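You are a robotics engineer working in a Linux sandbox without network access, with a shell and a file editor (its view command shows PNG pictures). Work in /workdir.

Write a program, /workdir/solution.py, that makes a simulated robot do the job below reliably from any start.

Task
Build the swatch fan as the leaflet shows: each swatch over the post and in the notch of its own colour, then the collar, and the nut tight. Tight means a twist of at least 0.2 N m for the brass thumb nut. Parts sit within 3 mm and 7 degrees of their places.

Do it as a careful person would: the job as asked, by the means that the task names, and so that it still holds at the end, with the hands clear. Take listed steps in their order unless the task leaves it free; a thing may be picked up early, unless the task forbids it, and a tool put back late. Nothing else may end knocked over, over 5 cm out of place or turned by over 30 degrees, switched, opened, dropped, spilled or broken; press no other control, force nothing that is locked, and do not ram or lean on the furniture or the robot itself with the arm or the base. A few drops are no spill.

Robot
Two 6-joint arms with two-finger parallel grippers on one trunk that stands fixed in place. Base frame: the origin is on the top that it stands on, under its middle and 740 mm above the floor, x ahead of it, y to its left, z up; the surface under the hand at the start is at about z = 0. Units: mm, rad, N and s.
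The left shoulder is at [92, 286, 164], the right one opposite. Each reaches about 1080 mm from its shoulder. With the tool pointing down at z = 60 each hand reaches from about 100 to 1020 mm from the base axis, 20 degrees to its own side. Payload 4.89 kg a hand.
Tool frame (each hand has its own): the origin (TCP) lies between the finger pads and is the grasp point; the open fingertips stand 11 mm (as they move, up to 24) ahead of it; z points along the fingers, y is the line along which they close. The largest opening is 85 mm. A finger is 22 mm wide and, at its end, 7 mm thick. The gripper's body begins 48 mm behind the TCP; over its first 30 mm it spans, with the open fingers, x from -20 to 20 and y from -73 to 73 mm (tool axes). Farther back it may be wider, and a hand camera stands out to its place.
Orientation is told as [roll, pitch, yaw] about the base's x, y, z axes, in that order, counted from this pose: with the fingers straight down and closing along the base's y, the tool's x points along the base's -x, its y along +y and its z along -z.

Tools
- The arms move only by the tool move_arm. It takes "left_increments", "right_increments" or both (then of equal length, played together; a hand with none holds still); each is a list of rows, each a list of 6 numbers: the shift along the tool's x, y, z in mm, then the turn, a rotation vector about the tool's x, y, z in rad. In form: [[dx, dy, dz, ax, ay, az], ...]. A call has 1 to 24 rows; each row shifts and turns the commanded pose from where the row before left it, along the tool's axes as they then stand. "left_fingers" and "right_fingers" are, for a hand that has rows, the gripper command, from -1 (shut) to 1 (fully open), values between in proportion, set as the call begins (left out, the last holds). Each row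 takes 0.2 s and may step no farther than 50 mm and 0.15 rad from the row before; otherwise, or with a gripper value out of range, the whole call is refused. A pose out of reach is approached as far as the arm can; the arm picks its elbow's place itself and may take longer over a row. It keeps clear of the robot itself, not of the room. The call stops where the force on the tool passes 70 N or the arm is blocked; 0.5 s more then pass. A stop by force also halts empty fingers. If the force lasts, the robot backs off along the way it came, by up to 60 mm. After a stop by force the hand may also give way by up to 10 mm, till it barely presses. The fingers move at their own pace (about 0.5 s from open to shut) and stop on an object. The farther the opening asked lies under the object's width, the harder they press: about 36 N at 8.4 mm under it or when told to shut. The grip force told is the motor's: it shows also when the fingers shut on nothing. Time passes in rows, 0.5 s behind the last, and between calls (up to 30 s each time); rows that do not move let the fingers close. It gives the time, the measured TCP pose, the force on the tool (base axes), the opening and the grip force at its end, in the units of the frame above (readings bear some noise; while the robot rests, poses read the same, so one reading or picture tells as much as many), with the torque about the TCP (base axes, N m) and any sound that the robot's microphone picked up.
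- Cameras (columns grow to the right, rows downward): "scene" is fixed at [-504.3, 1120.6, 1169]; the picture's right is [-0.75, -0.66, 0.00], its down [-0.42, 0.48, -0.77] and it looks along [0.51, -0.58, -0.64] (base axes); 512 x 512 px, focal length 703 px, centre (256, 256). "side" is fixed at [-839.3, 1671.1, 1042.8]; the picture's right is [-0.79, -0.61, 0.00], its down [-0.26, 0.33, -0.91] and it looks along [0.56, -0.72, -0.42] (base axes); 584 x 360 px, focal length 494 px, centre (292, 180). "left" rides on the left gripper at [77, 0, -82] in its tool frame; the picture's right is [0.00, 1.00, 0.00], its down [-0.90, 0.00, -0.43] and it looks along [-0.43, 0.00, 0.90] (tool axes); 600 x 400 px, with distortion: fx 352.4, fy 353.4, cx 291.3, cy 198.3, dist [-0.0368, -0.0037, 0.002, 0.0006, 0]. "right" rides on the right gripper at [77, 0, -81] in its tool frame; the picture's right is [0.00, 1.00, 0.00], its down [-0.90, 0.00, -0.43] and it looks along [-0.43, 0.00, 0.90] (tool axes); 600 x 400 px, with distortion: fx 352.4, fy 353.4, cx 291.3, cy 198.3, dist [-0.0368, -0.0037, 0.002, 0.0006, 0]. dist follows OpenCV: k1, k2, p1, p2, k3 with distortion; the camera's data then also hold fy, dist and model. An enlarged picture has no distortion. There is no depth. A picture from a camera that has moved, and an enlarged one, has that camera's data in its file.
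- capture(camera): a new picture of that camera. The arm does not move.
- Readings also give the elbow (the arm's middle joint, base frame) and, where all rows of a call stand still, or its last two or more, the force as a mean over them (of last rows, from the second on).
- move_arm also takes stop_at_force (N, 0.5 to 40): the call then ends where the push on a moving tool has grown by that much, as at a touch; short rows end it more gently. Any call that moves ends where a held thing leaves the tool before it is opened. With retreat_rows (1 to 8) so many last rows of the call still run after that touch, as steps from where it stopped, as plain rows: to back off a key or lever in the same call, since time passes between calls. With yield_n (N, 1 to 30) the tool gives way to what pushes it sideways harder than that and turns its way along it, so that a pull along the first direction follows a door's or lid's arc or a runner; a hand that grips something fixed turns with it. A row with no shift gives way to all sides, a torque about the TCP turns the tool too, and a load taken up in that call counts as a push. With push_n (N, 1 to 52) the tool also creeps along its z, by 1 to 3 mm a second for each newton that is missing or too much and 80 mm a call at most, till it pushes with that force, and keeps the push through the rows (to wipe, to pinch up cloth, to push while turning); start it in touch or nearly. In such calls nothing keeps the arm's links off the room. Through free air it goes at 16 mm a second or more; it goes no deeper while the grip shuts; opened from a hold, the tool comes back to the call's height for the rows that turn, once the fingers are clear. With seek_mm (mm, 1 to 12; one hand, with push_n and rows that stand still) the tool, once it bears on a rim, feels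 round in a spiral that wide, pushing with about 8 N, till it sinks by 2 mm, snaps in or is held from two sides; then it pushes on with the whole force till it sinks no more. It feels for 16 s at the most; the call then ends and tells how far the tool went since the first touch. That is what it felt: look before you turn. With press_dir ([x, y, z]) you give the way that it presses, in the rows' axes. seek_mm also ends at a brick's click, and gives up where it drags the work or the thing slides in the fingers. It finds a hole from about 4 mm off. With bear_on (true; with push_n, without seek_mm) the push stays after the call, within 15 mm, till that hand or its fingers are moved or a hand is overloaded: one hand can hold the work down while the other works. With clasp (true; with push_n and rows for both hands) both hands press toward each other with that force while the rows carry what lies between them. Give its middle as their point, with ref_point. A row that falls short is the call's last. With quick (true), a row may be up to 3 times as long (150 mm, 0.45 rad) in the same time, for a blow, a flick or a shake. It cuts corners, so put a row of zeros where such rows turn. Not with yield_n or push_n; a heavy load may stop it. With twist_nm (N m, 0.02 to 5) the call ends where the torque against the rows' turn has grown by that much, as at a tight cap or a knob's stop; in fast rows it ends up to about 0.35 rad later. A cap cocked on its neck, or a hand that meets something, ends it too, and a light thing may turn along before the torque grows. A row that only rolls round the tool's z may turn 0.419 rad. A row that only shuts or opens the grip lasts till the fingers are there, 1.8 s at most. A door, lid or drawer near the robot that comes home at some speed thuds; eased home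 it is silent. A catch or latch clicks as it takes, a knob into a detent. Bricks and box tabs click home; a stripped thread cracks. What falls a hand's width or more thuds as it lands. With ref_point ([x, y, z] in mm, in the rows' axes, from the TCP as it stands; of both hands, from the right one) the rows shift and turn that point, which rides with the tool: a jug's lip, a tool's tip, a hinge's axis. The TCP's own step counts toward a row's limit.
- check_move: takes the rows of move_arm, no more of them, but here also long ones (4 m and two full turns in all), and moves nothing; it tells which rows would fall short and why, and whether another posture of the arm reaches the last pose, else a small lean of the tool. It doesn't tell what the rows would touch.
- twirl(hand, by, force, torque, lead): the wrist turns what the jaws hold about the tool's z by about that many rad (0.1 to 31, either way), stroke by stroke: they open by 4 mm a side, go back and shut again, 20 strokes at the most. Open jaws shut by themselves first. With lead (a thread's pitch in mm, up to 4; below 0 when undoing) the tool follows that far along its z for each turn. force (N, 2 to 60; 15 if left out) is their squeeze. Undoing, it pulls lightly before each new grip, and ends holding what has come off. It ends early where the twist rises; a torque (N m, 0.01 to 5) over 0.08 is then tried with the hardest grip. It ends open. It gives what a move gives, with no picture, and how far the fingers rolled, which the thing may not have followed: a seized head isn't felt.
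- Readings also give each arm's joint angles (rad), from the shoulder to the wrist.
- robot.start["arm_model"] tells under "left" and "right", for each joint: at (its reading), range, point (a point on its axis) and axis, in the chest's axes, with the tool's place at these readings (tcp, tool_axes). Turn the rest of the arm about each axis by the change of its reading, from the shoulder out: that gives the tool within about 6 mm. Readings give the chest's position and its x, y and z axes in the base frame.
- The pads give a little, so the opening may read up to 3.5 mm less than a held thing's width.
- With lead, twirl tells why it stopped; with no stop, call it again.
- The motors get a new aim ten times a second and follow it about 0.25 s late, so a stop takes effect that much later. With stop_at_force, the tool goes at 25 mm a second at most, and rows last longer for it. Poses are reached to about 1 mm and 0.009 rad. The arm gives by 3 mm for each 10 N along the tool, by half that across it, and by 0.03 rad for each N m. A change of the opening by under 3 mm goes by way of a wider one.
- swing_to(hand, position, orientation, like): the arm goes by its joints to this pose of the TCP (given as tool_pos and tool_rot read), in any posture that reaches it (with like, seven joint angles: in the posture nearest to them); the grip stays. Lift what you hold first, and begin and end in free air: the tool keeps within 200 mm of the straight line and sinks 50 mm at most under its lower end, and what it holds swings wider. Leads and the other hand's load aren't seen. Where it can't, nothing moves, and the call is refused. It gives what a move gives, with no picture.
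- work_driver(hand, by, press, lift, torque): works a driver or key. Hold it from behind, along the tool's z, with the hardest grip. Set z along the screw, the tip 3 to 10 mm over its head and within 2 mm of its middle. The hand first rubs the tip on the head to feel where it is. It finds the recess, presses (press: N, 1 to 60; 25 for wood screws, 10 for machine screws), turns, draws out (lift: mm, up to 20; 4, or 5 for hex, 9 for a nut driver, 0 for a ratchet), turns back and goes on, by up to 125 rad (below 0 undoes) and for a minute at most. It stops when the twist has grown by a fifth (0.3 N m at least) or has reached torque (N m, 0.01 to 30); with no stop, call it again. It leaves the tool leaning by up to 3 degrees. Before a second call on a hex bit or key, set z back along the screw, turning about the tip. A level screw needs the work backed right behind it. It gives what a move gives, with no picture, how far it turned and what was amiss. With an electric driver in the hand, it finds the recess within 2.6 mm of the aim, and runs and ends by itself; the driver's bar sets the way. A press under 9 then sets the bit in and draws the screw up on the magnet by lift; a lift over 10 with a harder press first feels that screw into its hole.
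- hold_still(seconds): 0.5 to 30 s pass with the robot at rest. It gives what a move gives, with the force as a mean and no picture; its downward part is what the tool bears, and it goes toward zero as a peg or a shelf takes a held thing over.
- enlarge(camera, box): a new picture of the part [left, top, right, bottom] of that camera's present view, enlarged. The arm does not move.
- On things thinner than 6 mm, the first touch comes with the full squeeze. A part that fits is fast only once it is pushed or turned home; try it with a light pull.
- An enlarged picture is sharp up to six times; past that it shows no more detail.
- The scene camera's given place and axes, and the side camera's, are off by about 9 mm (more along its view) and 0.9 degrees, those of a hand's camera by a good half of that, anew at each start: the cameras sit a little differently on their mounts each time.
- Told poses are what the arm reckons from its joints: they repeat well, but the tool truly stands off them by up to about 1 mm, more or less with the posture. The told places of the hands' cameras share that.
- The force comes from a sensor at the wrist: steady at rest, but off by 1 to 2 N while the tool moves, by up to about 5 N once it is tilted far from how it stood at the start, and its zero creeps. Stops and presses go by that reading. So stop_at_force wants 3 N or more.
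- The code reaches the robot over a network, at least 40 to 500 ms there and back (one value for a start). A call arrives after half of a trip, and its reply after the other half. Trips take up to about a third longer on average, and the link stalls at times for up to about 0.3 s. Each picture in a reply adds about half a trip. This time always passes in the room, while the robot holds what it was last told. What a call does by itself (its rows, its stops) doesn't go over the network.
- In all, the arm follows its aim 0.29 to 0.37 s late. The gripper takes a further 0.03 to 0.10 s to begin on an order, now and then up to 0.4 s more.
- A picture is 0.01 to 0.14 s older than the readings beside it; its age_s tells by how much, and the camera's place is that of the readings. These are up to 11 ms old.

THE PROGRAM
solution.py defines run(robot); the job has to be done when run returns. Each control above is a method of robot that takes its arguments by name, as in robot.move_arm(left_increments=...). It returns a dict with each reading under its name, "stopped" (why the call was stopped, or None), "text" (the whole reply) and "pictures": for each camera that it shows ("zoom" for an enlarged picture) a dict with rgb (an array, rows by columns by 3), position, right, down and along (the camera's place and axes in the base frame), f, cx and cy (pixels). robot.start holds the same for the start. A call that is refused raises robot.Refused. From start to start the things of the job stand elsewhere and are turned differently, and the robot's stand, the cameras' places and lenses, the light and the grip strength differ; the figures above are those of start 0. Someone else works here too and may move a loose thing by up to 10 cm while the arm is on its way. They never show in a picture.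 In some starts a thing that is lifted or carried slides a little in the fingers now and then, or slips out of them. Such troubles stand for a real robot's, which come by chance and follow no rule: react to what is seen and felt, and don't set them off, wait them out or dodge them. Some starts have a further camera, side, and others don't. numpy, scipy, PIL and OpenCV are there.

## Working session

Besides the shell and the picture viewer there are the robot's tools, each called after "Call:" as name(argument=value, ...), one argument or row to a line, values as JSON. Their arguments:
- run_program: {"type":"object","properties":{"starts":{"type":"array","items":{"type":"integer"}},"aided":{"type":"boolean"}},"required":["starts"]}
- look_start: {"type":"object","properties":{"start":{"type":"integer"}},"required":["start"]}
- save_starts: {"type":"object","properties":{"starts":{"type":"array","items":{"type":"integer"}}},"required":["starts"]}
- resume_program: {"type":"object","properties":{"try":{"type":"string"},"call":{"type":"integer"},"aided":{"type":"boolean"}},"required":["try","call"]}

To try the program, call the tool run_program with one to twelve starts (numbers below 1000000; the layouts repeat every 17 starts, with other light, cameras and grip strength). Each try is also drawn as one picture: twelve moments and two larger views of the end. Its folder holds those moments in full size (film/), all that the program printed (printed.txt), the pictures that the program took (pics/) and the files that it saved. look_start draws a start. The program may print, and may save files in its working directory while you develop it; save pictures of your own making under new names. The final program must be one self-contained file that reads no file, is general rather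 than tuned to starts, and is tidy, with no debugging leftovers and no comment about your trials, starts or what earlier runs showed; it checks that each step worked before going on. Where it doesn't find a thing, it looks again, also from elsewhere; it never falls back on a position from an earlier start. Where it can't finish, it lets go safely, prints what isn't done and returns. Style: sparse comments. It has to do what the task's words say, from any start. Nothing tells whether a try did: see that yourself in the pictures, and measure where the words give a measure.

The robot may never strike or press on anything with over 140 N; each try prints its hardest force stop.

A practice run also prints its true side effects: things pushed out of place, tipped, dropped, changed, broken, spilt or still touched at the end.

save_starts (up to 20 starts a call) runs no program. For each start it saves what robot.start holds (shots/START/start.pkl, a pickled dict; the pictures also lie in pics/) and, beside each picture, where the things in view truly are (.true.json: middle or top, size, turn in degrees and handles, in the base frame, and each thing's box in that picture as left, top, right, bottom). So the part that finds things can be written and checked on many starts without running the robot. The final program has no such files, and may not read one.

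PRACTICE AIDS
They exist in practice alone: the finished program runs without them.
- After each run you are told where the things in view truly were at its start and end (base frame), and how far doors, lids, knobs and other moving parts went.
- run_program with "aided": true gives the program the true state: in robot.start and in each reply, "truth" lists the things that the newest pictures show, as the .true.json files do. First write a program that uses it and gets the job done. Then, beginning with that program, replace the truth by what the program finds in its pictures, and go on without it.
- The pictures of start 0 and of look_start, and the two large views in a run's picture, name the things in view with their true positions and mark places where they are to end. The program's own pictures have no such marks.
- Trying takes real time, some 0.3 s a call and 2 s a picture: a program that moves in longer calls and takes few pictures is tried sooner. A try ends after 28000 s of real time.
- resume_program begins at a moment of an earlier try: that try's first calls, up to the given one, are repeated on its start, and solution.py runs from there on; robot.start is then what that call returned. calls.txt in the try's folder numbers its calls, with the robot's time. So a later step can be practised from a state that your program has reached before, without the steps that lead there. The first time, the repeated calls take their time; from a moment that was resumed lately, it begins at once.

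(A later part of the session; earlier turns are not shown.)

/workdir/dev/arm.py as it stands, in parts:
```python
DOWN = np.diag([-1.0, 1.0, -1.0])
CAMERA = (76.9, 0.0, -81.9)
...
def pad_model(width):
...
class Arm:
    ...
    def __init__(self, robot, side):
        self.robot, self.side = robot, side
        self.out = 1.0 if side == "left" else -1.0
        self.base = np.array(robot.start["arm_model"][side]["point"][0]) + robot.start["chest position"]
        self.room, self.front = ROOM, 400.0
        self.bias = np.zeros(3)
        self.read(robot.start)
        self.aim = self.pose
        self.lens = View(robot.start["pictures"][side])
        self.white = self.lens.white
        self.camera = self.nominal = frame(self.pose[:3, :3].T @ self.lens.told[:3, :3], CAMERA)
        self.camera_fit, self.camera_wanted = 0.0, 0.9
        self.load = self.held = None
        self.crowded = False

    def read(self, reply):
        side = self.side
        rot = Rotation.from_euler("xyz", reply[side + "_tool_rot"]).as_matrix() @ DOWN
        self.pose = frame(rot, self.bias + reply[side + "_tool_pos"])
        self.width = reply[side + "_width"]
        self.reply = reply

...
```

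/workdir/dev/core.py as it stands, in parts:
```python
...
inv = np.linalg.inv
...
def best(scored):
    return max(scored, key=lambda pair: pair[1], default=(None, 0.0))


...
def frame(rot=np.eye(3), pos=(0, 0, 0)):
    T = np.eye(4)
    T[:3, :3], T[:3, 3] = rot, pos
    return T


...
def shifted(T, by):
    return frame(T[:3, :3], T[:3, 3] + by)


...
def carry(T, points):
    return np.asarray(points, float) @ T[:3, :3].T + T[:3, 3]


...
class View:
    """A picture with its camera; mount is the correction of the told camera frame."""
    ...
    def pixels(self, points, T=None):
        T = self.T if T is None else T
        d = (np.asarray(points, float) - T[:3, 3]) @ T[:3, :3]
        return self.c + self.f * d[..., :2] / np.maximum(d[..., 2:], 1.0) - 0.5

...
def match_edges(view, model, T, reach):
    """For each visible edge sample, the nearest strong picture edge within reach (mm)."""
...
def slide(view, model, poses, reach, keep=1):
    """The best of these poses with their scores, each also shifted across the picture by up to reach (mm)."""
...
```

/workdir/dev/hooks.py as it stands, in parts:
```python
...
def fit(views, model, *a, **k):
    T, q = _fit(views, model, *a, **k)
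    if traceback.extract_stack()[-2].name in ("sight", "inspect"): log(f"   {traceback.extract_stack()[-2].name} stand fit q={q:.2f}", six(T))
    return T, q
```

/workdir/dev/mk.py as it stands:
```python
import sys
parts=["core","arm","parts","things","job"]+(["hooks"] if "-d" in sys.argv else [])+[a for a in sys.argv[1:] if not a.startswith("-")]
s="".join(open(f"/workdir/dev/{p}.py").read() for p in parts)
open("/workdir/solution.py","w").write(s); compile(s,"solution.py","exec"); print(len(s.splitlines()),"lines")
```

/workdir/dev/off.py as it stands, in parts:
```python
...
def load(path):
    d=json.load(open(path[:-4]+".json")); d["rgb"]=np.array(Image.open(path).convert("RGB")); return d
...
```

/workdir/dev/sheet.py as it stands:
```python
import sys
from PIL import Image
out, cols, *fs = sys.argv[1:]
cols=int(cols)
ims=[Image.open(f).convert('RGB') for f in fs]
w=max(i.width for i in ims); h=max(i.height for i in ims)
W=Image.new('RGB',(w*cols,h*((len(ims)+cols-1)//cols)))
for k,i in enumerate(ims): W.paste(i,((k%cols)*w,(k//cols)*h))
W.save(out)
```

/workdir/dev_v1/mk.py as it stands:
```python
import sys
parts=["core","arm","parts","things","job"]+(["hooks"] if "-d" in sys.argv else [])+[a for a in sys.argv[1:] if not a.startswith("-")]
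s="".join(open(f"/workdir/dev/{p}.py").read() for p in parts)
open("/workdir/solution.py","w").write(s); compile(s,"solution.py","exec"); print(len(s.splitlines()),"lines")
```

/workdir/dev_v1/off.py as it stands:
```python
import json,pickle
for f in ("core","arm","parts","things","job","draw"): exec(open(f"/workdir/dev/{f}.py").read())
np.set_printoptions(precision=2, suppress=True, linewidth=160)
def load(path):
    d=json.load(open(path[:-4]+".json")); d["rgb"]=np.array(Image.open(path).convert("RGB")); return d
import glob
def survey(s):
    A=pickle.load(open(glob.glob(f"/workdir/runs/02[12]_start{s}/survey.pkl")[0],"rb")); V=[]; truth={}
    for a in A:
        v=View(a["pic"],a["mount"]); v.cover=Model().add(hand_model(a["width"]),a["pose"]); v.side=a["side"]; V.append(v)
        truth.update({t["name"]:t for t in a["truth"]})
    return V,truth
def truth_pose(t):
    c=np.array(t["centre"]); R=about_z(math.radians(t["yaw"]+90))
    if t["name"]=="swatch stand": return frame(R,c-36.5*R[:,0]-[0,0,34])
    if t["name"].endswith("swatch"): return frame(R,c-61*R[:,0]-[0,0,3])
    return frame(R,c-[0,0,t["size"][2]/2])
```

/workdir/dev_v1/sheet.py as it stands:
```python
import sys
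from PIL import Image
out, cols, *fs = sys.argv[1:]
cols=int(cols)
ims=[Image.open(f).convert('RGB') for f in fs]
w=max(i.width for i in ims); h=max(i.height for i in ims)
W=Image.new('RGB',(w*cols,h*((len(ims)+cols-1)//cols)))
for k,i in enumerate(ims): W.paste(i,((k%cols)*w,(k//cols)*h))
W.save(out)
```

View /tmp/a.jpg

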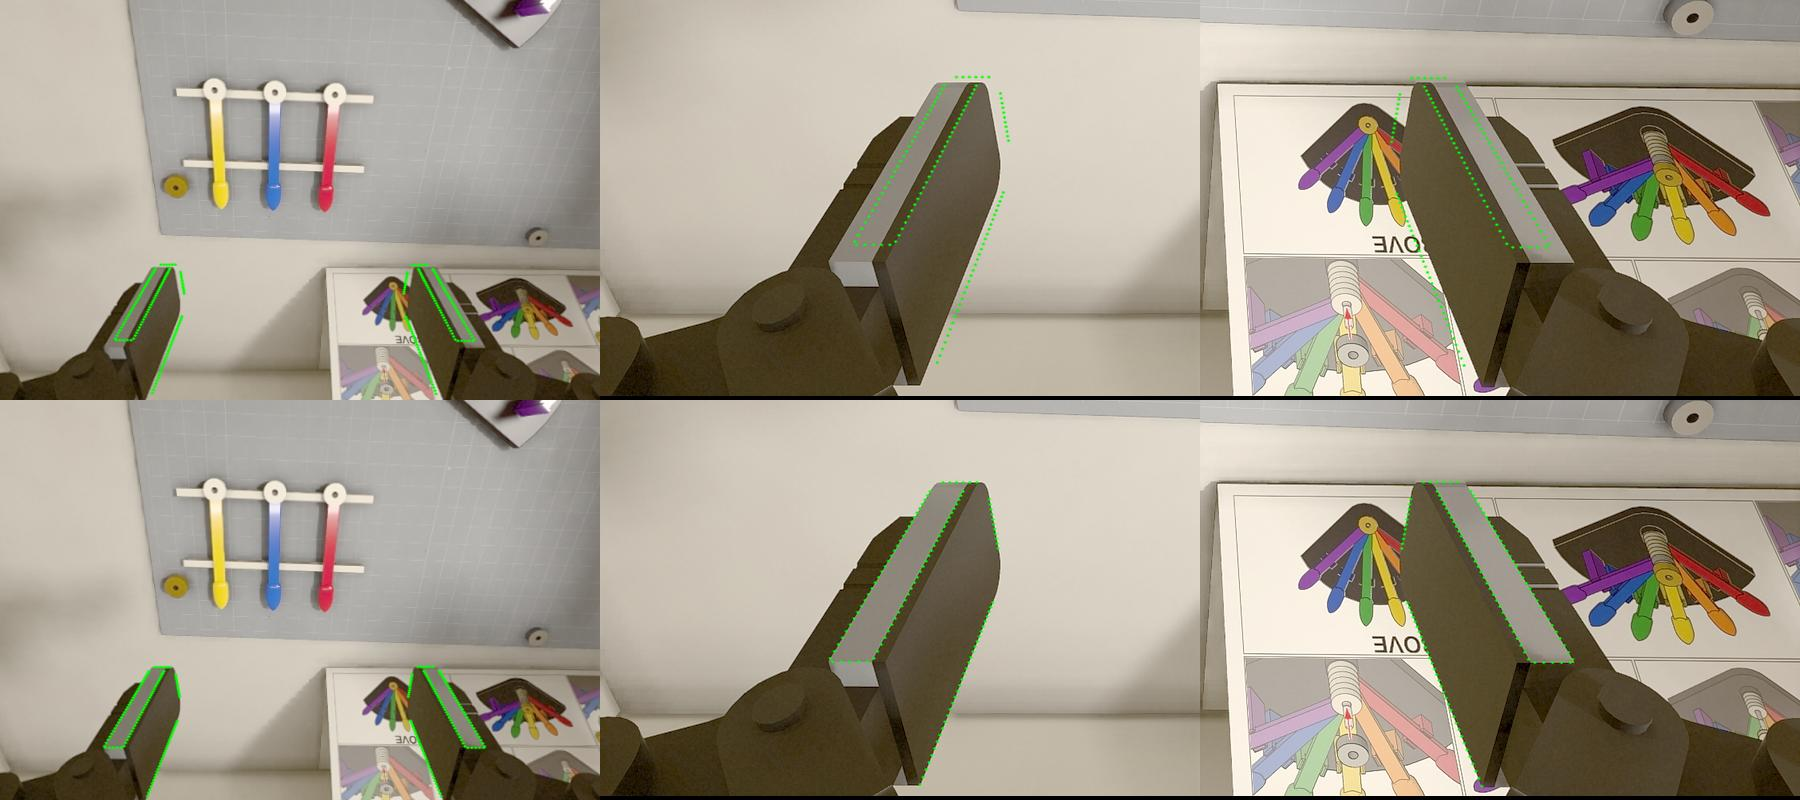

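```bash
cd /workdir && cat > /tmp/t5.py <<'EOF'
exec(open('/workdir/dev/off.py').read())
for s in range(17):
    st=pickle.load(open(f'shots/{s}/start.pkl','rb')); o=[]
    for side in('left','right'):
        rot = Rotation.from_euler("xyz", st[side+"_tool_rot"]).as_matrix() @ DOWN
        o.append(rot.T@(np.array(st['pictures'][side]['position'])-st[side+'_tool_pos']))
    print(s,*o,st['pictures']['right']['f'])
import os
pads=pad_model(85.1); spread=[6, 6, 6, 0.015, 0.015, 0.015]
for run in ('032_start3','032_start5','032_start12','032_start11'):
  fs=sorted(glob.glob(f'runs/{run}/pics/*.png'))
  for side in ('left','right'):
    i=[k for k,f in enumerate(fs) if side in f and '000_' not in f][0]
    W=View(load(fs[i])); Z=[View(load(f),white=W.white) for f in fs[i+1:i+3]]
    nominal=frame(np.array([[0,-.902,-.431],[1,0,0],[0,-.431,.902]]),CAMERA)
    pose=W.told@inv(nominal)
    G=slide(W, pads, [shifted(pose, d * W.T[:3, 2]) for d in range(-28, 29, 2)], 20, keep=4)
    T,q=best(fit(Z,pads,fit([W],pads,T,spread,(1.5,1,.7,.5,.4))[0],spread,(.8,.6,.4,.3,.3)) for T,_ in G)
    f0=[z.f.copy() for z in Z]; out=[]
    for e in (-4,-3,-2,-1,0,1,2,3):
        for z,f in zip(Z,f0): z.f=f*(1+e/100)
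        P,q=fit(Z,pads,shifted(T,W.T[:3,2]*e*0.9),spread,(.6,.4,.3,.3))
        r=[];w=[]
        for z in Z:
            m=match_edges(z,pads,P,.3); r.append(np.sum((z.pixels(carry(P,m['points']))-m['found'])*m['across'],1)/m['scale']); w.append(m['weight'])
        r=np.concatenate(r);w=np.concatenate(w); out.append(np.sqrt(np.sum(w*np.minimum(r*r,.04))/w.sum())*100)
    print(run,side,np.array(out),flush=True)
EOF
python3 /tmp/t5.py
```

```text
0 [ 77.47  -0.63 -81.05] [ 77.9  -0.2 -82.1] 352.4
1 [ 75.54  -0.2  -80.15] [ 76.36  -0.76 -82.25] 352.4
2 [ 76.1  -0.2 -81. ] [ 76.04  -0.75 -83.05] 352.4
3 [ 76.8    0.29 -80.9 ] [ 74.54   0.16 -78.25] 352.4
4 [ 76.6  -0.5 -81.2] [ 77.1  -0.5 -82.4] 352.4
5 [ 77.2   0.7 -80.9] [ 76.44   0.7  -82.45] 352.4
6 [ 77.9  -0.8 -80.8] [ 77.8   -0.63 -82.7 ] 352.4
7 [ 76.6   -0.88 -80.79] [ 77.2  -1.1 -82.7] 352.4
8 [ 77.    -0.81 -81.2 ] [ 77.4   -0.85 -82.3 ] 352.4
9 [ 76.6  -0.4 -80.9] [ 76.8  -1.1 -82.3] 352.4
10 [ 77.2  -0.8 -81.1] [ 77.8   -0.18 -82.3 ] 352.4
11 [ 77.6    0.04 -81.  ] [ 77.2   0.5 -82.3] 352.4
12 [ 77.6   -0.09 -81.1 ] [ 77.3   0.2 -82.3] 352.4
13 [ 75.68  -0.8  -76.72] [ 77.9   -0.19 -82.6 ] 352.4
14 [ 77.44  -0.38 -80.96] [ 77.9   0.1 -82.7] 352.4
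15 [ 77.7   0.2 -80.8] [ 77.4   0.7 -82.7] 352.4
16 [ 76.8   0.7 -80.9] [ 76.7   0.6 -82.2] 352.4
032_start3 left [5.45 5.22 4.03 3.16 3.29 4.74 6.46 6.28]
032_start3 right [3.72 5.9  3.58 4.92 4.07 6.44 6.39 7.69]
032_start5 left [6.1  7.25 4.58 3.76 3.8  5.17 7.69 6.47]
032_start5 right [6.89 5.25 4.32 3.91 3.46 4.83 4.23 5.39]
032_start12 left [6.88 5.25 4.64 3.95 3.58 5.03 4.37 5.57]
032_start12 right [6.46 5.37 4.54 5.74 3.54 6.03 4.54 5.31]
032_start11 left [10.67  9.23  8.41  8.21  6.79  6.71  7.48  6.31]
032_start11 right [5.18 5.65 5.96 4.85 3.1  5.11 6.17 6.48]
```

```bash
cd /workdir && python3 - <<'EOF'
s=open('dev/arm.py').read()
s=s.replace('''        self.camera = self.nominal = frame(self.pose[:3, :3].T @ self.lens.told[:3, :3], CAMERA)
''','''        told = inv(self.pose) @ self.lens.told
        self.camera = self.nominal = frame(told[:3, :3], CAMERA + told[:3, 2] * (told[:3, 2] @ (told[:3, 3] - CAMERA)))
''')
open('dev/arm.py','w').write(s)
EOF
python3 dev/mk.py -d
```

```text
1496 lines
```

Call:
run_program(
  starts=[3,12,14,2],
  aided=true,
)

```text
start 3: the program ran to its end; ended at 959 s after 425 calls; force stops 0; side effects: none; picture: runs/033_start3/film.png
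truly, at the start (base frame, mm): swatch stand middle [191.0, -17.0, 39.0], turned 15.0 degrees; red swatch middle [386.0, -161.0, 18.0], turned -92.0 degrees; orange swatch middle [403.0, 279.0, 18.0], turned -92.0 degrees; yellow swatch middle [381.0, -280.0, 18.0], turned -92.0 degrees; green swatch middle [405.0, 339.0, 18.0], turned -92.0 degrees; blue swatch middle [383.0, -220.0, 18.0], turned -92.0 degrees; purple swatch middle [401.0, 219.0, 18.0], turned -92.0 degrees; steel collar middle [496.0, 99.0, 10.0], turned 120.0 degrees; brass thumb nut middle [426.0, -332.0, 13.0], turned -173.0 degrees; swatch fan leaflet middle [645.0, 51.0, 133.0], turned -91.0 degrees; grey work board middle [362.0, 31.0, 8.0], turned -92.0 degrees
truly, at the end (base frame, mm): swatch stand middle [189.0, -19.0, 39.0], turned 12.0 degrees; red swatch middle [144.0, -26.0, 24.0], turned 62.0 degrees; orange swatch middle [156.0, -10.0, 29.0], turned 42.0 degrees; yellow swatch middle [174.0, 1.0, 35.0], turned 22.0 degrees; green swatch middle [195.0, 6.0, 41.0], turned 2.0 degrees; blue swatch middle [215.0, 3.0, 47.0], turned -18.0 degrees; purple swatch middle [234.0, -8.0, 53.0], turned -38.0 degrees; steel collar middle [196.0, -55.0, 57.0], turned 103.0 degrees; brass thumb nut middle [195.0, -55.0, 68.0], turned -153.0 degrees; folded purple t-shirt middle [271.0, 808.0, 29.0], turned -89.0 degrees
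[423] The fan is built, and the nut bore 0.26 N m.

start 12: the program ran to its end; ended at 959 s after 444 calls; force stops 0; side effects: none; picture: runs/033_start12/film.png
truly, at the start (base frame, mm): swatch stand middle [297.0, 10.0, 40.0], turned 30.0 degrees; red swatch middle [337.0, -214.0, 18.0], turned -88.0 degrees; orange swatch middle [322.0, 226.0, 18.0], turned -88.0 degrees; yellow swatch middle [341.0, -334.0, 18.0], turned -88.0 degrees; green swatch middle [320.0, 286.0, 18.0], turned -88.0 degrees; blue swatch middle [339.0, -274.0, 18.0], turned -88.0 degrees; purple swatch middle [324.0, 166.0, 18.0], turned -88.0 degrees; steel collar middle [154.0, 181.0, 10.0], turned 140.0 degrees; brass thumb nut middle [393.0, -173.0, 13.0], turned -13.0 degrees; swatch fan leaflet middle [593.0, -76.0, 133.0], turned -91.0 degrees; grey work board middle [299.0, -25.0, 8.0], turned -88.0 degrees
truly, at the end (base frame, mm): swatch stand middle [298.0, 10.0, 40.0], turned 30.0 degrees; red swatch middle [257.0, -11.0, 27.0], turned 80.0 degrees; orange swatch middle [263.0, 9.0, 32.0], turned 60.0 degrees; yellow swatch middle [277.0, 25.0, 37.0], turned 40.0 degrees; green swatch middle [296.0, 36.0, 42.0], turned 20.0 degrees; blue swatch middle [316.0, 40.0, 47.0], turned 0.0 degrees; purple swatch middle [338.0, 36.0, 52.0], turned -20.0 degrees; steel collar middle [317.0, -21.0, 58.0], turned 95.0 degrees; brass thumb nut middle [317.0, -21.0, 68.0], turned -51.0 degrees; folded purple t-shirt middle [222.0, 758.0, 29.0], turned -89.0 degrees
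[284] Trying again: the collar does not go down the post.
[310] Trying again: the collar does not go down the post.
[442] The fan is built, and the nut bore 0.27 N m.

start 14: the program ran to its end; ended at 1691 s after 922 calls; force stops 0; side effects: none; picture: runs/033_start14/film.png
truly, at the start (base frame, mm): swatch stand middle [85.0, 205.0, 38.0], turned -113.0 degrees; red swatch middle [301.0, -154.0, 18.0], turned -90.0 degrees; orange swatch middle [304.0, 286.0, 18.0], turned -90.0 degrees; yellow swatch middle [300.0, -274.0, 18.0], turned -90.0 degrees; green swatch middle [305.0, 346.0, 18.0], turned -90.0 degrees; blue swatch middle [301.0, -214.0, 18.0], turned -90.0 degrees; purple swatch middle [304.0, 226.0, 18.0], turned -90.0 degrees; brass thumb nut middle [337.0, -47.0, 13.0], turned -54.0 degrees; swatch fan leaflet middle [543.0, 6.0, 133.0], turned -91.0 degrees; grey work board middle [272.0, 37.0, 8.0], turned -90.0 degrees
truly, at the end (base frame, mm): swatch stand middle [86.0, 205.0, 38.0], turned -113.0 degrees; red swatch middle [107.0, 248.0, 26.0], turned -63.0 degrees; orange swatch middle [113.0, 228.0, 31.0], turned -83.0 degrees; yellow swatch middle [111.0, 205.0, 36.0], turned -104.0 degrees; green swatch middle [103.0, 186.0, 41.0], turned -123.0 degrees; blue swatch middle [88.0, 171.0, 45.0], turned -143.0 degrees; purple swatch middle [69.0, 161.0, 46.0], turned 17.0 degrees; steel collar middle [104.0, -31.0, 4.0], turned -65.0 degrees; brass thumb nut middle [337.0, -47.0, 13.0], turned -54.0 degrees; swatch fan leaflet middle [543.0, 6.0, 133.0], turned -91.0 degrees
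[77] Trying again: the red swatch does not go down the post.
[93] Trying again: the red swatch slipped out of the fingers.
[302] Trying again: the green swatch slipped out of the fingers.
[405] Trying again: the blue swatch does not go down the post.
[460] Trying again: the purple swatch slipped out of the fingers.
[528] Trying again: the fingers met something beside the collar.
[554] Trying again: the fingers met something beside the collar.
[580] Trying again: the fingers met something beside the collar.
[606] Trying again: the fingers met something beside the collar.
[632] Trying again: the fingers met something beside the collar.
[658] Trying again: the fingers met something beside the collar.
[684] Trying again: the fingers met something beside the collar.
[710] Trying again: the fingers met something beside the collar.
[736] Trying again: the fingers met something beside the collar.
[762] Trying again: the fingers met something beside the collar.
[788] Trying again: the fingers met something beside the collar.
[814] Trying again: the fingers met something beside the collar.
[840] Trying again: the fingers met something beside the collar.
[866] Trying again: the fingers met something beside the collar.
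[892] Trying again: the fingers met something beside the collar.
[918] Trying again: the fingers met something beside the collar.
[918] Not finished: the collar could not be put in its place. Not done: collar, nut.

start 2: the program ran to its end; ended at 1196 s after 625 calls; force stops 0; side effects: none; picture: runs/033_start2/film.png
truly, at the start (base frame, mm): swatch stand middle [145.0, -743.0, 38.0], turned -19.0 degrees; red swatch middle [358.0, -880.0, 18.0], turned -93.0 degrees; orange swatch middle [378.0, -441.0, 18.0], turned -93.0 degrees; yellow swatch middle [353.0, -1000.0, 18.0], turned -93.0 degrees; green swatch middle [381.0, -381.0, 18.0], turned -93.0 degrees; blue swatch middle [355.0, -940.0, 18.0], turned -93.0 degrees; purple swatch middle [376.0, -501.0, 18.0], turned -93.0 degrees; steel collar middle [403.0, -324.0, 10.0], turned 63.0 degrees; brass thumb nut middle [358.0, -596.0, 13.0], turned 44.0 degrees; folded purple t-shirt middle [272.0, 108.0, 29.0], turned -89.0 degrees; folded purple t-shirt middle [279.0, 111.0, 9.0], turned -91.0 degrees; grey work board middle [336.0, -689.0, 8.0], turned -93.0 degrees
truly, at the end (base frame, mm): swatch stand middle [145.0, -743.0, 38.0], turned -19.0 degrees; red swatch middle [102.0, -726.0, 23.0], turned 31.0 degrees; orange swatch middle [121.0, -718.0, 29.0], turned 11.0 degrees; yellow swatch middle [142.0, -718.0, 35.0], turned -9.0 degrees; green swatch middle [162.0, -724.0, 41.0], turned -29.0 degrees; blue swatch middle [178.0, -737.0, 47.0], turned -49.0 degrees; purple swatch middle [189.0, -756.0, 52.0], turned -69.0 degrees; steel collar middle [403.0, -324.0, 10.0], turned 63.0 degrees; brass thumb nut middle [358.0, -596.0, 13.0], turned 44.0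 degrees; swatch fan leaflet middle [621.0, -704.0, 133.0], turned -90.0 degrees; grey work board middle [336.0, -689.0, 8.0], turned -93.0 degrees; folded purple t-shirt middle [272.0, 108.0, 29.0], turned -89.0 degrees; folded purple t-shirt middle [279.0, 111.0, 9.0], turned -91.0 degrees
[277] Trying again: the fingers met something beside the collar.
[300] Trying again: the fingers met something beside the collar.
[323] Trying again: the fingers met something beside the collar.
[346] Trying again: the fingers met something beside the collar.
[369] Trying again: the fingers met something beside the collar.
[392] Trying again: the fingers met something beside the collar.
[415] Trying again: the fingers met something beside the collar.
[438] Trying again: the fingers met something beside the collar.
[461] Trying again: the fingers met something beside the collar.
[484] Trying again: the fingers met something beside the collar.
[507] Trying again: the fingers met something beside the collar.
[530] Trying again: the fingers met something beside the collar.
[553] Trying again: the fingers met something beside the collar.
[576] Trying again: the fingers met something beside the collar.
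[599] Trying again: the fingers met something beside the collar.
[622] Trying again: the fingers met something beside the collar.
[622] Not finished: the collar could not be put in its place. Not done: collar, nut.
```

```bash
cd /workdir; ls runs/033_start14 | head -5; ls runs/033_start14 | wc -l; for s in 14 2; do echo "== $s"; grep -n -A28 "===== collar" runs/033_start$s/log.txt | cut -c1-190; done; echo; grep -A60 "===== purple" runs/033_start14/log.txt | cut -c1-190 | head -48
```

```text
calls.txt
dbg_001_stand_m1.jpg
dbg_002_stand_m2.jpg
dbg_003_red.jpg
dbg_004_red.jpg
221
== 14
169:[511 942s] ===== collar
170-[514 949s] #73 match collar x1 q=0.92 [104.23 -31.94   1.22] [ 0.01  0.02 -0.  ] err [ 0.23 -0.94  1.22] cpu 0.1
171-[518 957s] #74 match collar x2 q=0.76 [104.41 -31.28  -1.09] [-0.19 -1.11 -0.  ] err [ 0.33 -0.27 -1.1 ] cpu 0.2
172-[523 957s] plan collar left [ 0.    0.   25.23] [  0.   0. -60.] twist 0.14 cpu 0.2
173-[526 962s] #75 approach collar q=0.71 moved [-0.27  0.15  1.5 ] [ 0.05  0.16 -0.  ]
174-[528 965s]    not arrived left (np.float64(3.699128916151268), np.float64(0.006472002174597853)) stopped in row 5 (left hand): the force on the tool changed by as much as was asked; the 
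175-Trying again: the fingers met something beside the collar.
176-[533 974s] #76 match stand x1 q=0.51 [ 52.85 219.81   3.2 ] [  0.73  -3.24 -22.95] err [-1.55  0.54  1.06] cpu 2.0
177-[537 984s] #77 match stand x2 q=0.52 [ 53.84 219.72   1.58] [  0.83  -3.23 -23.19] err [-0.63  0.25 -0.57] cpu 3.3
178-[540 993s] #78 match collar x1 q=0.93 [104.75 -31.52   0.93] [-0.06 -0.85 -0.  ] err [ 0.69 -0.51  0.93] cpu 0.1
179-[544 1001s] #79 match collar x2 q=0.47 [104.59 -31.34   0.62] [ 0.54  0.47 -0.02] err [ 0.62 -0.38  0.62] cpu 1.6
180-[549 1001s] plan collar left [ 0.    0.   25.23] [  0.   0. -60.] twist 0.12 cpu 0.2
181-[552 1010s] #80 approach collar q=0.83 moved [-0.89  0.48  0.25] [-0.23 -0.13  0.  ]
182-[554 1013s]    not arrived left (np.float64(3.918208062930665), np.float64(0.006085070837382223)) stopped in row 5 (left hand): the force on the tool changed by as much as was asked; the
183-Trying again: the fingers met something beside the collar.
184-[559 1022s] #81 match stand x1 q=0.53 [ 53.17 220.26   2.54] [  1.13  -3.34 -23.08] err [-1.38  0.68  0.4 ] cpu 2.2
185-[563 1032s] #82 match stand x2 q=0.54 [ 53.84 219.93   1.57] [  0.89  -3.34 -23.23] err [-0.71  0.41 -0.54] cpu 3.7
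186-[566 1041s] #83 match collar x1 q=0.93 [104.64 -31.38   0.83] [ 0.34  0.35 -0.02] err [ 0.66 -0.4   0.83] cpu 0.1
187-[570 1049s] #84 match collar x2 q=0.47 [104.61 -31.39   0.9 ] [0.5  0.52 0.  ] err [ 0.65 -0.43  0.9 ] cpu 1.4
188-[575 1049s] plan collar left [ 0.    0.   25.23] [  0.   0. -60.] twist 0.12 cpu 0.2
189-[578 1058s] #85 approach collar q=0.81 moved [-0.72  0.63  0.06] [-0.22 -0.14  0.  ]
190-[580 1061s]    not arrived left (np.float64(3.7383073752353497), np.float64(0.0035877526704407685)) stopped in row 5 (left hand): the force on the tool changed by as much as was asked; t
191-Trying again: the fingers met something beside the collar.
192-[585 1071s] #86 match stand x1 q=0.55 [ 53.32 220.09   2.61] [  1.07  -3.34 -23.07] err [-1.21  0.56  0.48] cpu 1.2
193-[589 1080s] #87 match stand x2 q=0.54 [ 53.97 219.78   1.46] [  0.86  -3.22 -23.18] err [-0.49  0.29 -0.71] cpu 4.1
194-[592 1089s] #88 match collar x1 q=0.92 [104.65 -31.71   1.14] [0.31 0.39 0.01] err [ 0.68 -0.73  1.14] cpu 0.1
195-[596 1097s] #89 match collar x2 q=0.47 [104.71 -31.55   0.79] [ 0.57 -0.05  0.  ] err [ 0.71 -0.59  0.79] cpu 1.9
196-[601 1097s] plan collar left [ 0.    0.   25.23] [  0.   0. -60.] twist 0.13 cpu 0.3
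197-[604 1106s] #90 approach collar q=0.65 moved [-0.9   0.74  0.38] [-0.21 -0.04 -0.  ]
== 2
100:[263 512s] ===== collar
101-[266 518s] #50 match collar x1 q=0.91 [ 404.61 -324.37    6.46] [ 0.02 -0.01  0.  ] err [ 1.61 -0.37  0.46] cpu 0.1
102-[269 524s] #51 match collar x2 q=0.94 [ 404.24 -324.05    7.7 ] [0.15 0.22 0.  ] err [ 1.26 -0.06  1.7 ] cpu 0.1
103-[271 524s] plan collar right [ 0.    0.   25.23] [0. 0. 0.] twist 0.11 cpu 0.1
104-[275 532s] #52 approach collar q=0.98 moved [ 0.04  0.16 -1.1 ] [-0.02 -0.06  0.  ]
105-[277 535s]    not arrived right (np.float64(6.833888989063401), np.float64(0.0019421395178102231)) stopped in row 4 (right hand): the force on the tool changed by as much as was asked; t
106-Trying again: the fingers met something beside the collar.
107-[282 545s] #53 match stand x1 q=0.60 [ 135.1  -779.47    4.88] [-1.88 -2.21 71.14] err [ 0.27 -1.79  1.26] cpu 0.4
108-[286 553s] #54 match stand x2 q=0.55 [ 135.46 -779.57    4.96] [-2.06 -2.28 71.23] err [ 0.48 -1.82  1.31] cpu 3.0
109-[290 563s] #55 match collar x1 q=0.95 [ 404.   -323.48    6.88] [0.23 0.25 0.  ] err [1.02 0.51 0.88] cpu 0.1
110-[293 569s] #56 match collar x2 q=0.95 [ 404.32 -323.92    7.31] [0.18 0.27 0.  ] err [1.33 0.07 1.31] cpu 0.2
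111-[295 569s] plan collar right [ 0.    0.   25.23] [0. 0. 0.] twist 0.11 cpu 0.2
112-[298 575s] #57 approach collar q=0.98 moved [ 0.12 -0.4  -0.55] [-0.04 -0.08  0.  ]
113-[300 578s]    not arrived right (np.float64(7.071077065885925), np.float64(0.0045010288388405645)) stopped in row 3 (right hand): the force on the tool changed by as much as was asked; t
114-Trying again: the fingers met something beside the collar.
115-[305 588s] #58 match stand x1 q=0.59 [ 135.   -779.33    4.95] [-1.96 -2.31 71.14] err [ 0.1  -1.65  1.34] cpu 0.5
116-[309 596s] #59 match stand x2 q=0.53 [ 135.3  -779.46    4.98] [-2.05 -2.27 71.22] err [ 0.35 -1.7   1.32] cpu 4.1
117-[313 607s] #60 match collar x1 q=0.94 [ 403.92 -323.38    7.05] [0.21 0.28 0.  ] err [0.94 0.6  1.05] cpu 0.1
118-[316 613s] #61 match collar x2 q=0.94 [ 404.27 -323.9     7.47] [0.18 0.34 0.  ] err [1.29 0.09 1.47] cpu 0.2
119-[318 613s] plan collar right [ 0.    0.   25.23] [0. 0. 0.] twist 0.11 cpu 0.2
120-[321 619s] #62 approach collar q=0.96 moved [-0.13 -0.18 -1.01] [-0.03 -0.11  0.  ]
121-[323 622s]    not arrived right (np.float64(6.9825057956244425), np.float64(0.0055040503391994315)) stopped in row 3 (right hand): the force on the tool changed by as much as was asked; 
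122-Trying again: the fingers met something beside the collar.
123-[328 632s] #63 match stand x1 q=0.60 [ 135.07 -779.46    4.99] [-1.95 -2.29 71.18] err [ 0.16 -1.77  1.38] cpu 0.4
124-[332 639s] #64 match stand x2 q=0.55 [ 135.34 -779.48    5.12] [-2.05 -2.21 71.22] err [ 0.41 -1.71  1.44] cpu 4.4
125-[336 651s] #65 match collar x1 q=0.96 [ 403.68 -323.41    6.85] [0.23 0.31 0.  ] err [0.7  0.58 0.85] cpu 0.1
126-[339 657s] #66 match collar x2 q=0.95 [ 404.04 -323.85    7.34] [0.18 0.35 0.  ] err [1.06 0.13 1.34] cpu 0.2
127-[341 657s] plan collar right [ 0.    0.   25.23] [0. 0. 0.] twist 0.11 cpu 0.2
128-[344 663s] #67 approach collar q=0.96 moved [ 0.36 -0.36 -0.92] [-0.06 -0.12  0.  ]

[443 823s] ===== purple swatch
[446 829s] #61 match purple swatch x1 q=0.77 [242.8  227.69  14.38] [-0.02  0.08 -0.38] err [-0.2   0.29 -0.71] cpu 0.3
[449 834s] #62 match purple swatch x2 q=0.85 [242.23 227.56  14.02] [ 0.04  0.62 -0.44] err [-0.74  0.1  -1.65] cpu 0.2
[451 834s] plan purple swatch left [30.   0.  22.9] [0. 0. 0.] twist 0.24 cpu 0.1
[454 841s] #63 approach purple swatch q=0.93 moved [ 0.05 -0.71  1.51] [-0.01 -0.24  0.19]
[458 848s]    holding 12.0 grip N 32.0
[460 852s] STOP move_arm stopped in row 14 (left hand): the held thing left the tool; the commanded pose is now the measured one
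Trying again: the purple swatch slipped out of the fingers.
[464 858s] #64 match stand x1 q=0.56 [ 53.96 220.7    1.18] [  0.97  -3.05 -23.15] err [-0.4   0.14 -1.11] cpu 0.5
[468 867s] #65 match stand x2 q=0.57 [ 54.22 220.41   0.94] [  0.63  -3.22 -23.14] err [-0.21  0.08 -1.2 ] cpu 0.7
[471 871s] #66 match purple swatch x1 q=0.54 [238.08 185.9   13.4 ] [  1.02  -0.49 -20.83] err [0.05 1.15 3.71] cpu 1.1
[475 879s] #67 match purple swatch x2 q=0.71 [237.95 185.92  13.68] [  9.21   1.55 -21.57] err [-0.34  0.24  0.22] cpu 1.7
[477 879s] plan purple swatch left [30.   0.  22.9] [0. 0. 0.] twist 0.19 cpu 0.1
[480 886s] #68 approach purple swatch q=0.93 moved [ 0.32 -0.12  1.68] [ 0.12  0.12 -0.05]
[484 893s]    holding 12.0 grip N 31.9
[488 897s] #69 sight purple swatch q=0.86 moved [-0.13  0.23  0.89] [0.16 1.18 0.3 ]
[488 897s] #70 sight stand q=0.52 moved [-0.03 -0.24  0.95] [ 0.02 -0.01 -0.09]
[488 897s]    sight stand fit q=0.72 [ 54.03 220.23   1.89] [  0.65  -3.24 -23.23]
[491 906s]    down [ 0.69 -0.19  8.43] stop
[493 910s]    down [ 0.69 -0.15  8.33] stop
[495 913s]    down [ 0.49 -0.21  7.95] stop
[497 916s]    down [ 0.61 -0.17  7.43] stop
[499 920s]    down [ 0.55 -0.    5.27] stop
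[501 925s]    down [ 0.64 -0.3   0.03] free
[507 932s] #71 match purple swatch x1 q=0.79 [ 49.65 220.6   54.46] [  2.56   3.31 -72.93] err [-1.46  1.22  7.29] cpu 1.2
[511 942s] #72 match purple swatch x2 q=0.64 [ 51.55 219.6   44.63] [  5.15  -3.78 -73.18] err [-0.17  0.1   1.58] cpu 2.5
[511 942s]    inspect stand fit q=0.38 [ 53.31 220.37   0.2 ] [  0.65  -3.24 -23.13]
[511 942s] sits purple swatch True [0.98 0.52 1.45] [ 2.83  0.99 -0.16]
[511 942s] ===== collar
[514 949s] #73 match collar x1 q=0.92 [104.23 -31.94   1.22] [ 0.01  0.02 -0.  ] err [ 0.23 -0.94  1.22] cpu 0.1
[518 957s] #74 match collar x2 q=0.76 [104.41 -31.28  -1.09] [-0.19 -1.11 -0.  ] err [ 0.33 -0.27 -1.1 ] cpu 0.2
[523 957s] plan collar left [ 0.    0.   25.23] [  0.   0. -60.] twist 0.14 cpu 0.2
[526 962s] #75 approach collar q=0.71 moved [-0.27  0.15  1.5 ] [ 0.05  0.16 -0.  ]
[528 965s]    not arrived left (np.float64(3.699128916151268), np.float64(0.006472002174597853)) stopped in row 5 (left hand): the force on the tool changed by as much as was asked; the comm
Trying again: the fingers met something beside the collar.
[533 974s] #76 match stand x1 q=0.51 [ 52.85 219.81   3.2 ] [  0.73  -3.24 -22.95] err [-1.55  0.54  1.06] cpu 2.0
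[537 984s] #77 match stand x2 q=0.52 [ 53.84 219.72   1.58] [  0.83  -3.23 -23.19] err [-0.63  0.25 -0.57] cpu 3.3
[540 993s] #78 match collar x1 q=0.93 [104.75 -31.52   0.93] [-0.06 -0.85 -0.  ] err [ 0.69 -0.51  0.93] cpu 0.1
[544 1001s] #79 match collar x2 q=0.47 [104.59 -31.34   0.62] [ 0.54  0.47 -0.02] err [ 0.62 -0.38  0.62] cpu 1.6
[549 1001s] plan collar left [ 0.    0.   25.23] [  0.   0. -60.] twist 0.12 cpu 0.2
[552 1010s] #80 approach collar q=0.83 moved [-0.89  0.48  0.25] [-0.23 -0.13  0.  ]
[554 1013s]    not arrived left (np.float64(3.918208062930665), np.float64(0.006085070837382223)) stopped in row 5 (left hand): the force on the tool changed by as much as was asked; the com
Trying again: the fingers met something beside the collar.
[559 1022s] #81 match stand x1 q=0.53 [ 53.17 220.26   2.54] [  1.13  -3.34 -23.08] err [-1.38  0.68  0.4 ] cpu 2.2
[563 1032s] #82 match stand x2 q=0.54 [ 53.84 219.93   1.57] [  0.89  -3.34 -23.23] err [-0.71  0.41 -0.54] cpu 3.7
[566 1041s] #83 match collar x1 q=0.93 [104.64 -31.38   0.83] [ 0.34  0.35 -0.02] err [ 0.66 -0.4   0.83] cpu 0.1
[570 1049s] #84 match collar x2 q=0.47 [104.61 -31.39   0.9 ] [0.5  0.52 0.  ] err [ 0.65 -0.43  0.9 ] cpu 1.4
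[575 1049s] plan collar left [ 0.    0.   25.23] [  0.   0. -60.] twist 0.12 cpu 0.2
```

View /workdir/runs/033_start14/film.png

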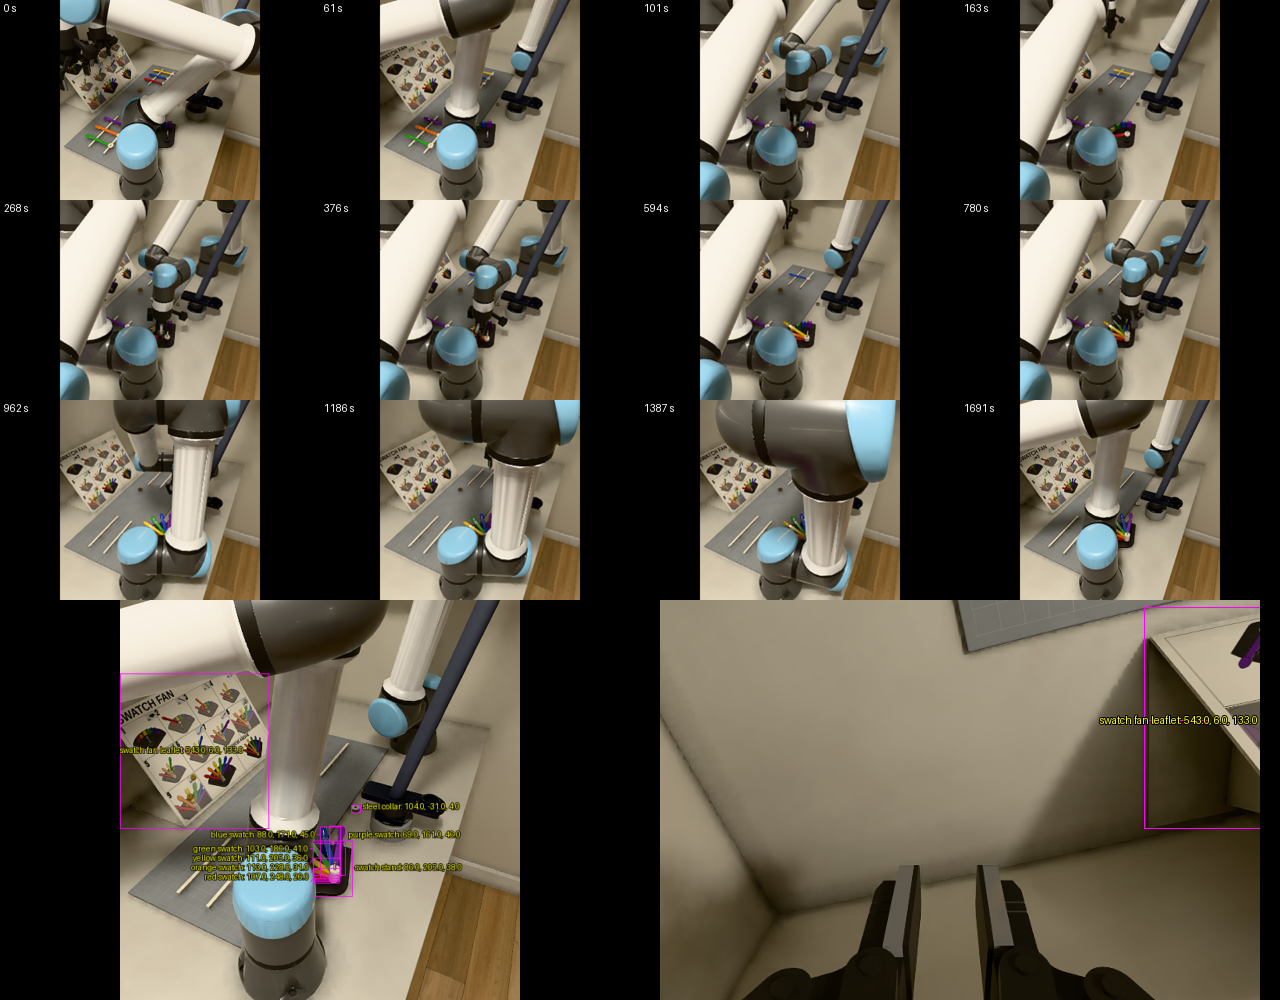

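```bash
cd /workdir && sed -n 272,279p runs/033_start2/calls.txt | cut -c1-300; ls runs/033_start2/film; python3 dev/sheet.py /tmp/a.jpg 2 runs/033_start2/dbg_050* runs/033_start2/dbg_052* runs/033_start14/dbg_073* runs/033_start14/dbg_075* runs/033_start14/dbg_067* runs/033_start14/dbg_072*; grep -v "^\[.*match\|down" runs/033_start12/log.txt | sed -n '/===== collar/,$p' | cut -c1-170
```

```text
272 525.8 s move_arm
273 531.3 s move_arm
274 532.2 s move_arm
275 532.3 s enlarge
276 533.9 s move_arm
277 535.2 s move_arm
278 537.6 s move_arm
279 537.7 s check_move
00_0s.png
01_45s.png
02_100s.png
03_153s.png
04_218s.png
05_306s.png
06_381s.png
07_532s.png
08_739s.png
09_964s.png
10_1069s.png
11_1196s.png
[249 473s] ===== collar
[258 485s] plan collar left [ 0.    0.   25.23] [  0.   0. -30.] twist 0.12 cpu 0.1
[262 495s] #47 approach collar q=0.99 moved [-0.23 -0.35  0.31] [0.11 0.06 0.  ]
[266 503s]    holding 21.6 grip N 25.0
[270 507s] #48 sight collar q=0.82 moved [-0.01 -0.24 -0.32] [0.29 0.16 0.  ]
[270 507s] #49 sight stand q=0.54 moved [-0.07 -0.08  1.11] [-0.01 -0.    0.14]
[270 507s]    sight stand fit q=0.74 [315.6  -20.37   5.18] [ -0.13  -0.07 119.99]
[295 556s] #52 sight collar q=0.83 moved [-0.03  0.04 -0.07] [-0.01  0.08  0.  ]
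[295 556s] #53 sight stand q=0.58 moved [ 0.21 -0.29 -0.28] [-0.01 -0.   -0.02]
[295 556s]    sight stand fit q=0.72 [316.33 -19.49   5.8 ] [ -0.11  -0.07 120.16]
[322 612s] #56 sight collar q=0.90 moved [ 0.12 -0.06 -0.07] [-0.18 -0.54 -0.  ]
[322 612s] #57 sight stand q=0.61 moved [ 0.21 -0.28  0.21] [-0.01  0.   -0.14]
[322 612s]    sight stand fit q=0.69 [316.64 -18.38   6.24] [ -0.09  -0.01 120.32]
[341 650s]    inspect stand fit q=0.44 [316.63 -18.17   4.62] [ -0.04  -0.01 120.47]
[341 650s] sits collar True [ 0.16 -0.35  0.28] [  -1.36    0.8  -150.14]
[341 650s] ===== nut
[352 670s] plan nut right [ 0.   0.  26.6] [ 0.  0. 30.] twist 0.25 cpu 0.2
[356 678s] #62 approach nut q=0.99 moved [-0.19  0.04  0.11] [-0.02  0.09  0.03]
[360 686s]    holding 25.9 grip N 24.6
[364 690s] #63 sight nut q=0.90 moved [ 1.2  -0.65 -0.37] [-0.9  -0.5  -0.02]
[364 690s] #64 sight stand q=0.56 moved [0.22 0.44 1.2 ] [ 0.   -0.    0.07]
[364 690s]    sight stand fit q=0.79 [316.09 -18.14   5.82] [ -0.03  -0.01 120.54]
[375 709s]    inspect stand fit q=0.41 [316.32 -19.07   6.59] [ -0.06  -0.01 120.59]
[375 709s] sits nut True [ 0.18 -0.06  0.16] [  -0.57   -0.44 -120.21]
[377 709s] plan nut right [ 0.   0.  26.6] [ 0.  0. 30.] twist -0.19 cpu 0.1
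[380 717s] #67 approach nut q=0.99 moved [-0.12 -0.05 -0.34] [-0.02  0.09 -0.05]
[383 773s] twirl right 14.992 6 None twist -2.61
[386 775s] plan nut right [ 0.   0.  26.6] [  0.   0. 180.] twist 0.00 cpu 0.1
[390 783s] #68 approach nut q=0.94 moved [ 0.24 -0.13  0.58] [ 0.03 -0.04 -0.09]
[393 841s] twirl right 14.992 6 None twist -2.43
[396 842s] plan nut right [ 0.   0.  26.6] [  0.   0. -30.] twist 0.19 cpu 0.1
[400 850s] #69 approach nut q=0.98 moved [-0.22  0.52  0.39] [-0.01  0.07 -7.5 ]
[403 892s] STOP twirl the twist at the wrist rose to the torque asked for
[403 892s] twirl right 8.133 5 the twist at the wrist rose to the torque asked for twist -1.18
[406 894s] plan nut right [ 0.   0.  26.6] [ 0.  0. 30.] twist -0.14 cpu 0.1
[409 899s] #70 approach nut q=0.99 moved [ 0.21 -0.31  0.6 ] [ 0.    0.09 -6.9 ]
[428 929s] wrench (0.27, 0) 0.272 calls 17
[436 940s]    inspect stand fit q=0.34 [315.91 -20.2    7.51] [ -0.04  -0.   120.2 ]
[442 951s] review red swatch [0.65]
[442 951s] review orange swatch [0.55]
[442 951s] review yellow swatch [0.62]
[442 951s] review green swatch [0.7]
[442 951s] review blue swatch [0.65]
[442 951s] review purple swatch [0.69]
The fan is built, and the nut bore 0.27 N m.
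[444 959s] end; cpu 53
```

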